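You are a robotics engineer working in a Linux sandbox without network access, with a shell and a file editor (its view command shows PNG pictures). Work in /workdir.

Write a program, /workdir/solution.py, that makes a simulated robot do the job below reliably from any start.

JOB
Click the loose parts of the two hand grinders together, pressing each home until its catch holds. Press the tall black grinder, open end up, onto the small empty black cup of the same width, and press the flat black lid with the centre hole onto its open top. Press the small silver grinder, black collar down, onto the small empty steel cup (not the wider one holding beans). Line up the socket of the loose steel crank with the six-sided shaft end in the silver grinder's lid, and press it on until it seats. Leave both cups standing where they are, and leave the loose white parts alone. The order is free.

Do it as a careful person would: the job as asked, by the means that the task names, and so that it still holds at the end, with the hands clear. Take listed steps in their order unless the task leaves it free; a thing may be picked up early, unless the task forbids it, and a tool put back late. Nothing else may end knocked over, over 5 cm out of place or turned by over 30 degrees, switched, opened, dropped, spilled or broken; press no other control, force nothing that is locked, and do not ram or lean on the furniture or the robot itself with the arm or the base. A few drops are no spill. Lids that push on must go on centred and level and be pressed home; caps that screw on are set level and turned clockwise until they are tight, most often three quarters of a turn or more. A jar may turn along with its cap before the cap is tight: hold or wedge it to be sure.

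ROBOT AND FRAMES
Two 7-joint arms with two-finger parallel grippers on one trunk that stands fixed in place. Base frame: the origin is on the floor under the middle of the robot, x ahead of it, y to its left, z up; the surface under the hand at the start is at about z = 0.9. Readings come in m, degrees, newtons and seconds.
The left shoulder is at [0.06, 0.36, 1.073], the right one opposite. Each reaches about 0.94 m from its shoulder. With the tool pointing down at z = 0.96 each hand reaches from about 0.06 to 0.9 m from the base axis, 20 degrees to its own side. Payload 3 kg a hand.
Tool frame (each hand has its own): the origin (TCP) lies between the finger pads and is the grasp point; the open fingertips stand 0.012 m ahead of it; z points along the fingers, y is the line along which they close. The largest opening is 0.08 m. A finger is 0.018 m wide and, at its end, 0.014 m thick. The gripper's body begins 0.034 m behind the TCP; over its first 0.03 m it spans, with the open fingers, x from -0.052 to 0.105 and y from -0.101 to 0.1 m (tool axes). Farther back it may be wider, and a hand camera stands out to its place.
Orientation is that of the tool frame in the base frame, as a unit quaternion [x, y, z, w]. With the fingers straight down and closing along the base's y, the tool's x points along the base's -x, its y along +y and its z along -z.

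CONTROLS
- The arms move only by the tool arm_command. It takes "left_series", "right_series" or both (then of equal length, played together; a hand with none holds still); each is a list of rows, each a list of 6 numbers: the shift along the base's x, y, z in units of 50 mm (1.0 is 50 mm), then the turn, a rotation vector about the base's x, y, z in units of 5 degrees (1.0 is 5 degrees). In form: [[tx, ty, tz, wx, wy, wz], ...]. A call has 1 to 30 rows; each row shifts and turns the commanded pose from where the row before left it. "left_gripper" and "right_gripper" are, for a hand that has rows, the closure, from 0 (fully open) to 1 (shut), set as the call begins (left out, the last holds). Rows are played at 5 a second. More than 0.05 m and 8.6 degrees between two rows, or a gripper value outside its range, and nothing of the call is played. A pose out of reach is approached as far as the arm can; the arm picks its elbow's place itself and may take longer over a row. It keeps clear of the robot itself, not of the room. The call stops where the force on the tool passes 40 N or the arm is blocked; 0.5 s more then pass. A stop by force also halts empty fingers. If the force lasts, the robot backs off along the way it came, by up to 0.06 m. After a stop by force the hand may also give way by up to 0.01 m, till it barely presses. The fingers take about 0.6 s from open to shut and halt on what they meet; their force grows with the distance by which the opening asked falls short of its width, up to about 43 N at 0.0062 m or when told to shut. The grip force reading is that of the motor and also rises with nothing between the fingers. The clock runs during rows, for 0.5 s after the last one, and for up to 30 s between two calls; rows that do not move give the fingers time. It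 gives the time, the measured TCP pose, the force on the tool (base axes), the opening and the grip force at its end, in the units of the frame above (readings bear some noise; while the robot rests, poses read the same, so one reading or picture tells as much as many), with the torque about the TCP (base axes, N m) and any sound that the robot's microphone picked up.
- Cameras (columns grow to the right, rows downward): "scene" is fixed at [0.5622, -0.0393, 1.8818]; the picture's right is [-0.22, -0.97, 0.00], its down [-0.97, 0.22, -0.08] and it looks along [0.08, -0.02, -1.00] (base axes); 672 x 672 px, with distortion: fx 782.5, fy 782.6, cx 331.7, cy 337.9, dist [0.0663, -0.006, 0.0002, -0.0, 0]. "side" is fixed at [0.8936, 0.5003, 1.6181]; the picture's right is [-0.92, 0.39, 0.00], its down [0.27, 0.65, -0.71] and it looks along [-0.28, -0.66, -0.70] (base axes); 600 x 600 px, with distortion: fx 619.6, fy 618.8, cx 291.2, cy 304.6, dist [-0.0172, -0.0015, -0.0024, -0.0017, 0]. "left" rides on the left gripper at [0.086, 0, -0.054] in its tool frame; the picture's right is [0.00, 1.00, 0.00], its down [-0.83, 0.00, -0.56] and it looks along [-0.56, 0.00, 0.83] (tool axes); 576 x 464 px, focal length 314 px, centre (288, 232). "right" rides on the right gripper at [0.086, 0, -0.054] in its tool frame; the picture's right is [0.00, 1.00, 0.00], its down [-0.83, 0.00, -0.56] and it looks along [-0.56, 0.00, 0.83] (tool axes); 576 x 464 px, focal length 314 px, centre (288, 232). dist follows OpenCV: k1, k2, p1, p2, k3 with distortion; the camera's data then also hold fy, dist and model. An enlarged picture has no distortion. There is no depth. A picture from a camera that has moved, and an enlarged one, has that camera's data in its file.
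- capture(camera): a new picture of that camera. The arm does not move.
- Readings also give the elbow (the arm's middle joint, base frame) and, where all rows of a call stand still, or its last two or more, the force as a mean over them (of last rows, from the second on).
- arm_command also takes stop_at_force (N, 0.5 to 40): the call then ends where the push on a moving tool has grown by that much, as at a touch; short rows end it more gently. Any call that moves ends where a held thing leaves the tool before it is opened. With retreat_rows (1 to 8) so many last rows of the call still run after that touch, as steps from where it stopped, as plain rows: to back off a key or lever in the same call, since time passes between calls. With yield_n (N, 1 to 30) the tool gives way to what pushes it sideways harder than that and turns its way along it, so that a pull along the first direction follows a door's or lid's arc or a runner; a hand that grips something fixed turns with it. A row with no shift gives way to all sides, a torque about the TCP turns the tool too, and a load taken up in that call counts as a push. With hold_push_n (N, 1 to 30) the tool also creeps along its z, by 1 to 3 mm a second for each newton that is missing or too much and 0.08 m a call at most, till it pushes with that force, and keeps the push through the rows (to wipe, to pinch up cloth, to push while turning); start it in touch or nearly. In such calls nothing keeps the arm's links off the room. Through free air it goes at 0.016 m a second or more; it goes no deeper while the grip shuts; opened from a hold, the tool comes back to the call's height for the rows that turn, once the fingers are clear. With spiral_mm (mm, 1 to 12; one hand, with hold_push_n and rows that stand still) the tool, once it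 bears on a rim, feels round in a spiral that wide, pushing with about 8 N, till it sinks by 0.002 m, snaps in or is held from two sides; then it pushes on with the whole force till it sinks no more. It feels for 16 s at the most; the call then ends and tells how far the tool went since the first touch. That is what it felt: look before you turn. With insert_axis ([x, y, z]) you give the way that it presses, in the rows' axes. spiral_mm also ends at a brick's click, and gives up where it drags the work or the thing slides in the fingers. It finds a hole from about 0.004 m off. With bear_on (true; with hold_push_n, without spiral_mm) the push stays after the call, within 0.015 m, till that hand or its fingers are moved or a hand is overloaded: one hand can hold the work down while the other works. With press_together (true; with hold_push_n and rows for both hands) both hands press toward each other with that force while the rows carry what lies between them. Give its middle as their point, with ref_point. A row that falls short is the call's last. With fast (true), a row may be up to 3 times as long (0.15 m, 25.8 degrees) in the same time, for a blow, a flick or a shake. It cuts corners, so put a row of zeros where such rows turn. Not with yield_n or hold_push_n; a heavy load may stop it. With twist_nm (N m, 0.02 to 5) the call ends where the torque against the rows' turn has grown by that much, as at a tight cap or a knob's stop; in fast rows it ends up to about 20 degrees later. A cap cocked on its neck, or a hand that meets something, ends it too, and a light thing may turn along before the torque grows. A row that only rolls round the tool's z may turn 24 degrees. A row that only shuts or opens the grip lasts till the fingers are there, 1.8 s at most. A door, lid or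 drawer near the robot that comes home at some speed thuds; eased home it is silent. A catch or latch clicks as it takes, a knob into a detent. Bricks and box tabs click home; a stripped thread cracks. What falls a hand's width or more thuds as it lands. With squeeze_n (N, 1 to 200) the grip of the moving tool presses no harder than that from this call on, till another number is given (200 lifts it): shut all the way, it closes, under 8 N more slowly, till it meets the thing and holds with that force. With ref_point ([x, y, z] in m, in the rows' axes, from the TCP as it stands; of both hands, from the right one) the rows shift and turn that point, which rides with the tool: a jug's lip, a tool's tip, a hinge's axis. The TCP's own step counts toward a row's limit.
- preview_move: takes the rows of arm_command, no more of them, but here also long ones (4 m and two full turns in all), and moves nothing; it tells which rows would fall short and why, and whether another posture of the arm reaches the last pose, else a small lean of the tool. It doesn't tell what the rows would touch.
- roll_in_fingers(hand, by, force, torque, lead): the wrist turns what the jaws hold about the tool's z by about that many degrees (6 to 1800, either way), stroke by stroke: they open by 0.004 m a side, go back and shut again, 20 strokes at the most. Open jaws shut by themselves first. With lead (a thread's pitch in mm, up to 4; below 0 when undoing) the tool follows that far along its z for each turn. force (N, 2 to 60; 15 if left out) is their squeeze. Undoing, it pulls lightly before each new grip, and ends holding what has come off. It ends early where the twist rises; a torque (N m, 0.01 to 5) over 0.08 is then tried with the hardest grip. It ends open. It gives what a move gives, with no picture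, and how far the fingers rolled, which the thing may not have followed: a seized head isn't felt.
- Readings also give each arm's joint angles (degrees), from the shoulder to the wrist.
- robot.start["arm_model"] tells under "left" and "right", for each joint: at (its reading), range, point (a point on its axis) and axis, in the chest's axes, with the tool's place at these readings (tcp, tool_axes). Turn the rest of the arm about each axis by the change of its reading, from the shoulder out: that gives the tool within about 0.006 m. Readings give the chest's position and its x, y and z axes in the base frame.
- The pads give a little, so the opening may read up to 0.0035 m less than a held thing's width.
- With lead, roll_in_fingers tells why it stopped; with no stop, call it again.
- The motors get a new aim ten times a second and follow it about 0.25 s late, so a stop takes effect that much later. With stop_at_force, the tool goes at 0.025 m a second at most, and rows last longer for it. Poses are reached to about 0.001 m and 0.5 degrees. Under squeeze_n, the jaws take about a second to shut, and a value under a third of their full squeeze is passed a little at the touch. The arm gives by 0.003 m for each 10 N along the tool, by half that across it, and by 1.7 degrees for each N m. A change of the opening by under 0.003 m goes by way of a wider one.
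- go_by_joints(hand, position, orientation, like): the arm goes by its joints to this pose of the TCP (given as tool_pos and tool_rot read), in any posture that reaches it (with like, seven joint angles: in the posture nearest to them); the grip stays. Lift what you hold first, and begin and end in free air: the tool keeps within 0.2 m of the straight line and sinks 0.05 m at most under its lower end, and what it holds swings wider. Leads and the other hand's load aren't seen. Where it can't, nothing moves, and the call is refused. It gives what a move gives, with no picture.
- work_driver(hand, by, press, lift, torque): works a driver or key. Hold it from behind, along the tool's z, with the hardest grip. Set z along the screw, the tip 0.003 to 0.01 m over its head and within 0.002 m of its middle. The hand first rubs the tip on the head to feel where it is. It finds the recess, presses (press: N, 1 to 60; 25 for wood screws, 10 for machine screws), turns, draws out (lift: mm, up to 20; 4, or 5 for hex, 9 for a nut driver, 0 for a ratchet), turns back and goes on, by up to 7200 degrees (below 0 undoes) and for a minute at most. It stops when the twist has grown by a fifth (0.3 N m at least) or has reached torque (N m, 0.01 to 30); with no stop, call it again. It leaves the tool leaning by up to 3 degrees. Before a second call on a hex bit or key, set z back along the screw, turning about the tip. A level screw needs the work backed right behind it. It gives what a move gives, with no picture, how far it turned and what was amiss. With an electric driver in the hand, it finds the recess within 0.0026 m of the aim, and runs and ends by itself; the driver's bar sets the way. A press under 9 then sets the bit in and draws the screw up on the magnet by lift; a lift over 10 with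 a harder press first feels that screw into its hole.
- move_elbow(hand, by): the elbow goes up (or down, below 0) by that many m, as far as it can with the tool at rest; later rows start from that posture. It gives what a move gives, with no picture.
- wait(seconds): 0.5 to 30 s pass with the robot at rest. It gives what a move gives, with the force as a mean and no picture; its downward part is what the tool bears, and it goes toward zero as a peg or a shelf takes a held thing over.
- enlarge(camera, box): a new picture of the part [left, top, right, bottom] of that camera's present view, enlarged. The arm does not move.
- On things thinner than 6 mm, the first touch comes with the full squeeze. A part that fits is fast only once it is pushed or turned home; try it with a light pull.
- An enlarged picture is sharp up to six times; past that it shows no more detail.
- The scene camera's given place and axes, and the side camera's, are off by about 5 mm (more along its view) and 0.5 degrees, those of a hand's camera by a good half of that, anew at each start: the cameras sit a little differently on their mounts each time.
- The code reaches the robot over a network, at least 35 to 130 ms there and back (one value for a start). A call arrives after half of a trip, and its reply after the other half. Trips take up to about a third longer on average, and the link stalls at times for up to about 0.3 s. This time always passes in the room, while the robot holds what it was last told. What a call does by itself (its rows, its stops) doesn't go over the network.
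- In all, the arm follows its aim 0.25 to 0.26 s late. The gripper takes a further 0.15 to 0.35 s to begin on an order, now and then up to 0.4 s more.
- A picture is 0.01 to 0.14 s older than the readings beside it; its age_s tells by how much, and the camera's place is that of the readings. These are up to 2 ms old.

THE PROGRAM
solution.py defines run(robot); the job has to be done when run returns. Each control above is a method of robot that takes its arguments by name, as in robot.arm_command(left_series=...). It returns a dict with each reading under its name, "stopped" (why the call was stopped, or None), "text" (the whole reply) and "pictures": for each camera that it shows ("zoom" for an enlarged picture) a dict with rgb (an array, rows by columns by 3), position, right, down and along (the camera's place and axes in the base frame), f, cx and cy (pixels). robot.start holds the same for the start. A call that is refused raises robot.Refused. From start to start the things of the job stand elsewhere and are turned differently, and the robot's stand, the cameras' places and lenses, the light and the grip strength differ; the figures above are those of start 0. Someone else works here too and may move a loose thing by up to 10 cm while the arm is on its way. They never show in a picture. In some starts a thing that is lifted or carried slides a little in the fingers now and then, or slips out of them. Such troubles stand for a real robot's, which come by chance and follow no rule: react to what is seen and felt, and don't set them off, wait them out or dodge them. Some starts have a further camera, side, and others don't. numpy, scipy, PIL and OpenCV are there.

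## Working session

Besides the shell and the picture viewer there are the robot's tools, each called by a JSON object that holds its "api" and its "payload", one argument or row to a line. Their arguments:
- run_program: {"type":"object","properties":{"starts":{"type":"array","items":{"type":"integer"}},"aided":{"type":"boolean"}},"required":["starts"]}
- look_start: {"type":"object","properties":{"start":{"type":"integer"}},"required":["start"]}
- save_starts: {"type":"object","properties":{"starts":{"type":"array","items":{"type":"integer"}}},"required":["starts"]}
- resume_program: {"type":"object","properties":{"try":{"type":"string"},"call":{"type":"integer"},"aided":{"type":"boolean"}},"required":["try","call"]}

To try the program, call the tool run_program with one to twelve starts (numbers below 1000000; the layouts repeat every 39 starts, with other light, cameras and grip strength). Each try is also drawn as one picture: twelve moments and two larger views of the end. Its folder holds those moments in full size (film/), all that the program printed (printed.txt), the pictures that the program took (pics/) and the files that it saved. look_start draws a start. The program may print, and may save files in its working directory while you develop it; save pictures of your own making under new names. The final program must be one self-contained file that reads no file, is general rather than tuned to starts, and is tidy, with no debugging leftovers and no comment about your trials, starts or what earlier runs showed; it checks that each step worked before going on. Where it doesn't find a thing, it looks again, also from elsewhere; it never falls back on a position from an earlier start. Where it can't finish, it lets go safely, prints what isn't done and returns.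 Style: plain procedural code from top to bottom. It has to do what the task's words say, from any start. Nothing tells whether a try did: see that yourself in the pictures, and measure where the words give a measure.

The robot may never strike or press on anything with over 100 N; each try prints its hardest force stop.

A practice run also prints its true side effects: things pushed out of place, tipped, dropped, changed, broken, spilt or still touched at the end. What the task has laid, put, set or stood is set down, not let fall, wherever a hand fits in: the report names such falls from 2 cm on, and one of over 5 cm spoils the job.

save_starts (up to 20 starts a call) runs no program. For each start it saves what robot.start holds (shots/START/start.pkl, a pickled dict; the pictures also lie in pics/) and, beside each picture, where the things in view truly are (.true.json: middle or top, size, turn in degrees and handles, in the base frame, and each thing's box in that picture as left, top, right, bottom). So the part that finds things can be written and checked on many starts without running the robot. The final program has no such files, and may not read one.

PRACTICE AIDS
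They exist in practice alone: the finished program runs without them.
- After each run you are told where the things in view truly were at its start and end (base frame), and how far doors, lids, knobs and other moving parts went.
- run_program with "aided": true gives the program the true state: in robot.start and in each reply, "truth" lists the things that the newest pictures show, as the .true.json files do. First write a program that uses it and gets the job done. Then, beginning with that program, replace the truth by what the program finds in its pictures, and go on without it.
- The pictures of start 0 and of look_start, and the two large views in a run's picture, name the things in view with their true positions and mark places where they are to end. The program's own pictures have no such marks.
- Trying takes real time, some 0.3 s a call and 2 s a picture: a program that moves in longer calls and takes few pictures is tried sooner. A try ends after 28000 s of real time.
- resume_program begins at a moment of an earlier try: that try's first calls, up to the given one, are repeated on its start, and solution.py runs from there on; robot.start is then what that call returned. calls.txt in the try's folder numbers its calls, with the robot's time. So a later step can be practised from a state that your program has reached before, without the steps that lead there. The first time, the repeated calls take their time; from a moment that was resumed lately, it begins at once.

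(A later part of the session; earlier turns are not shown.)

View /workdir/v/ends.png

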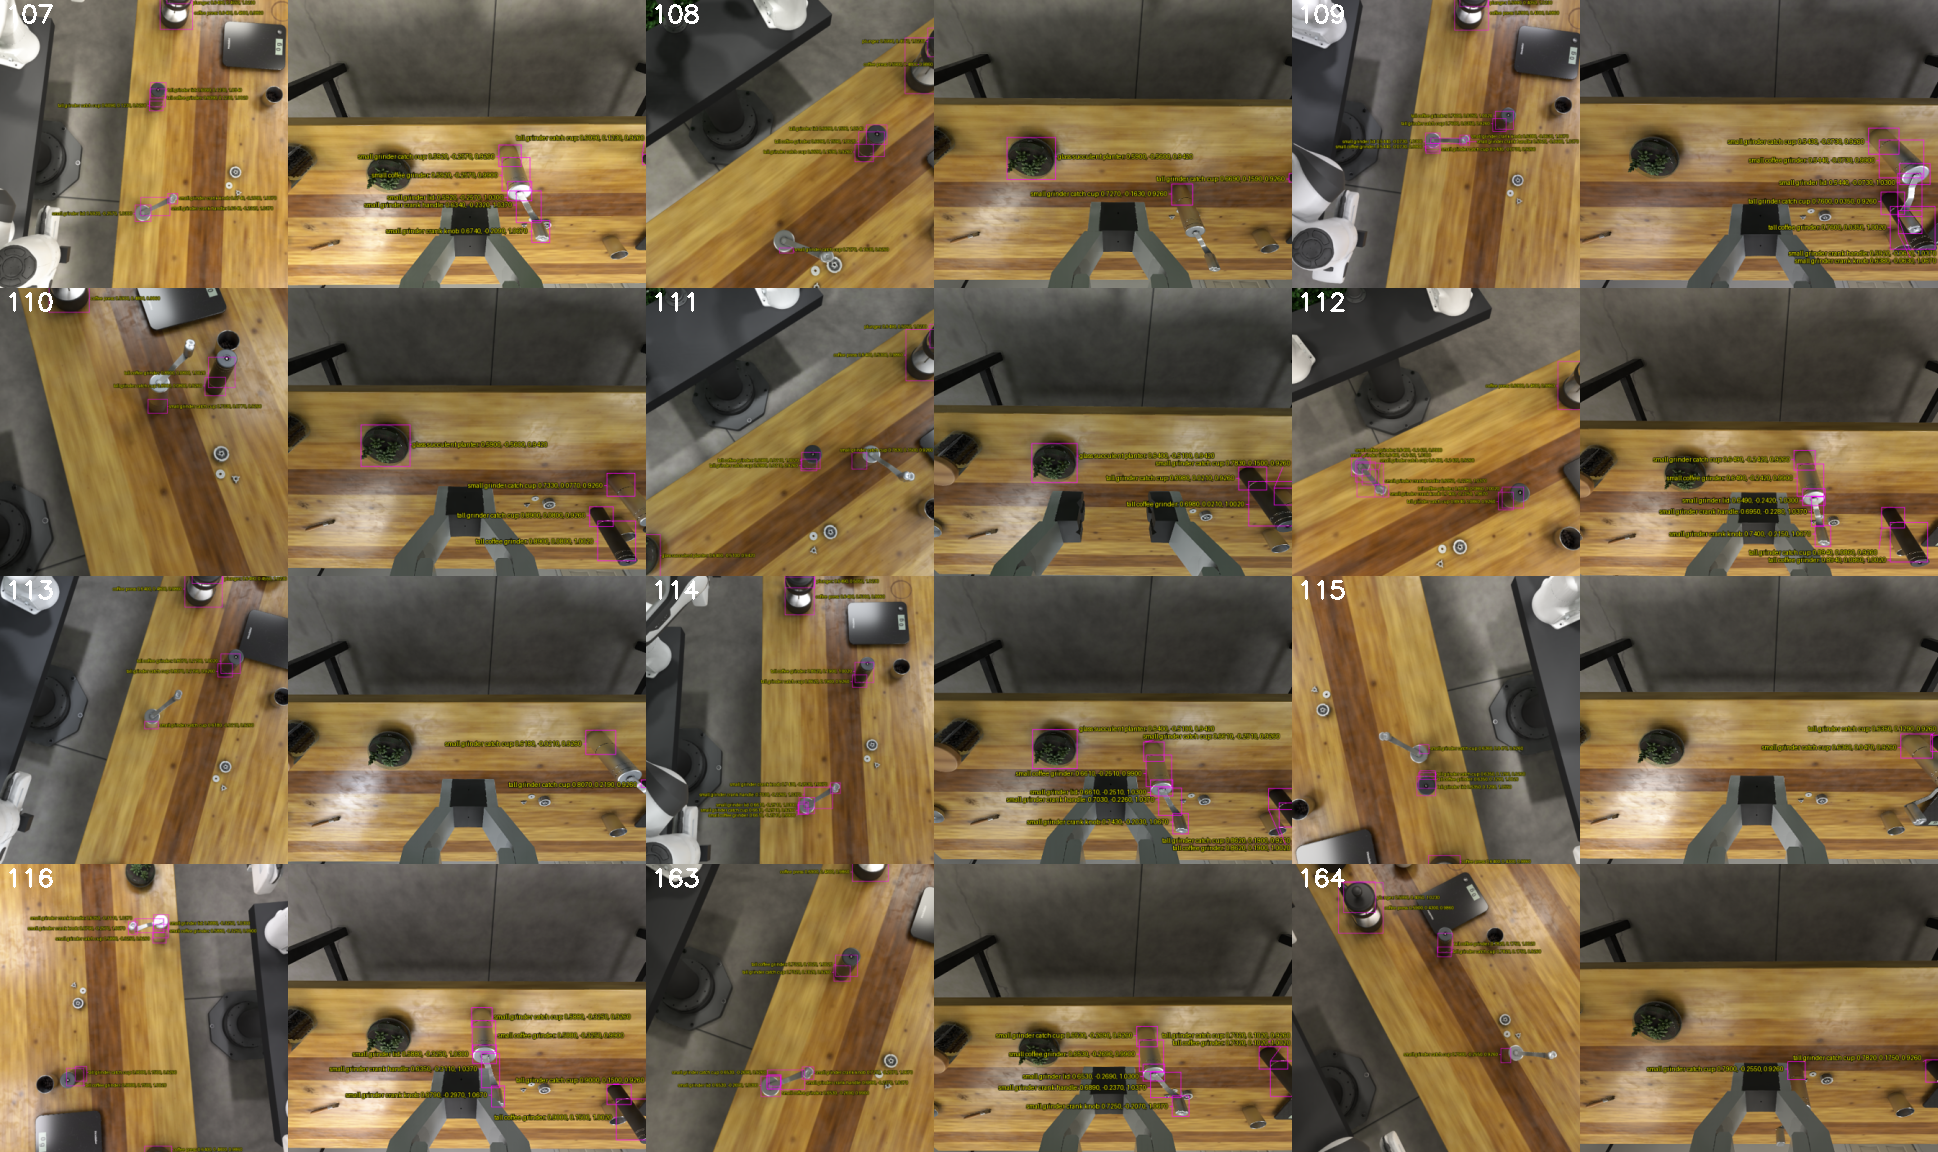

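View /workdir/runs/074_start112/film.png

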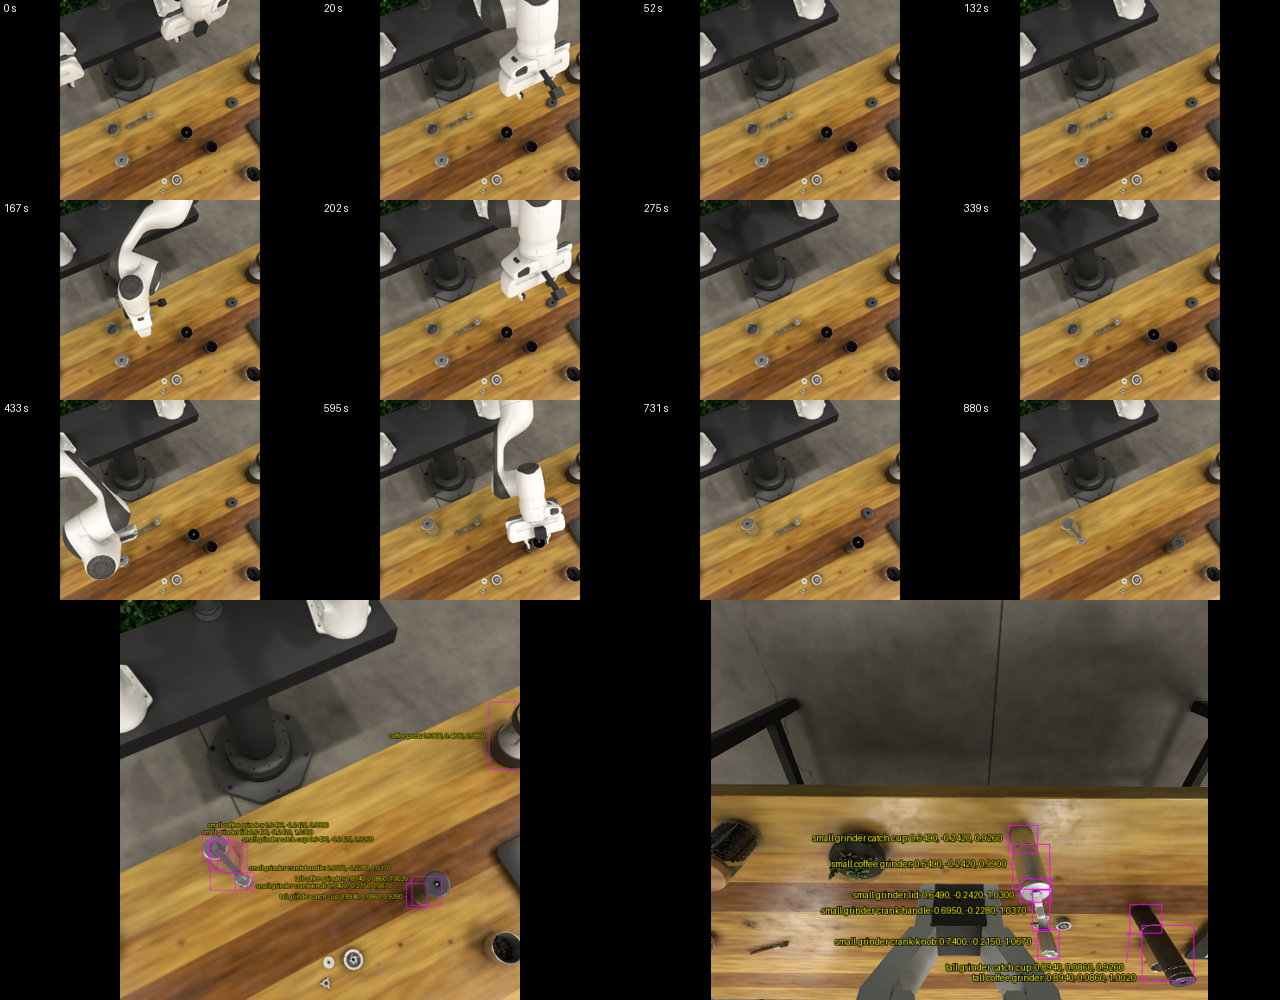

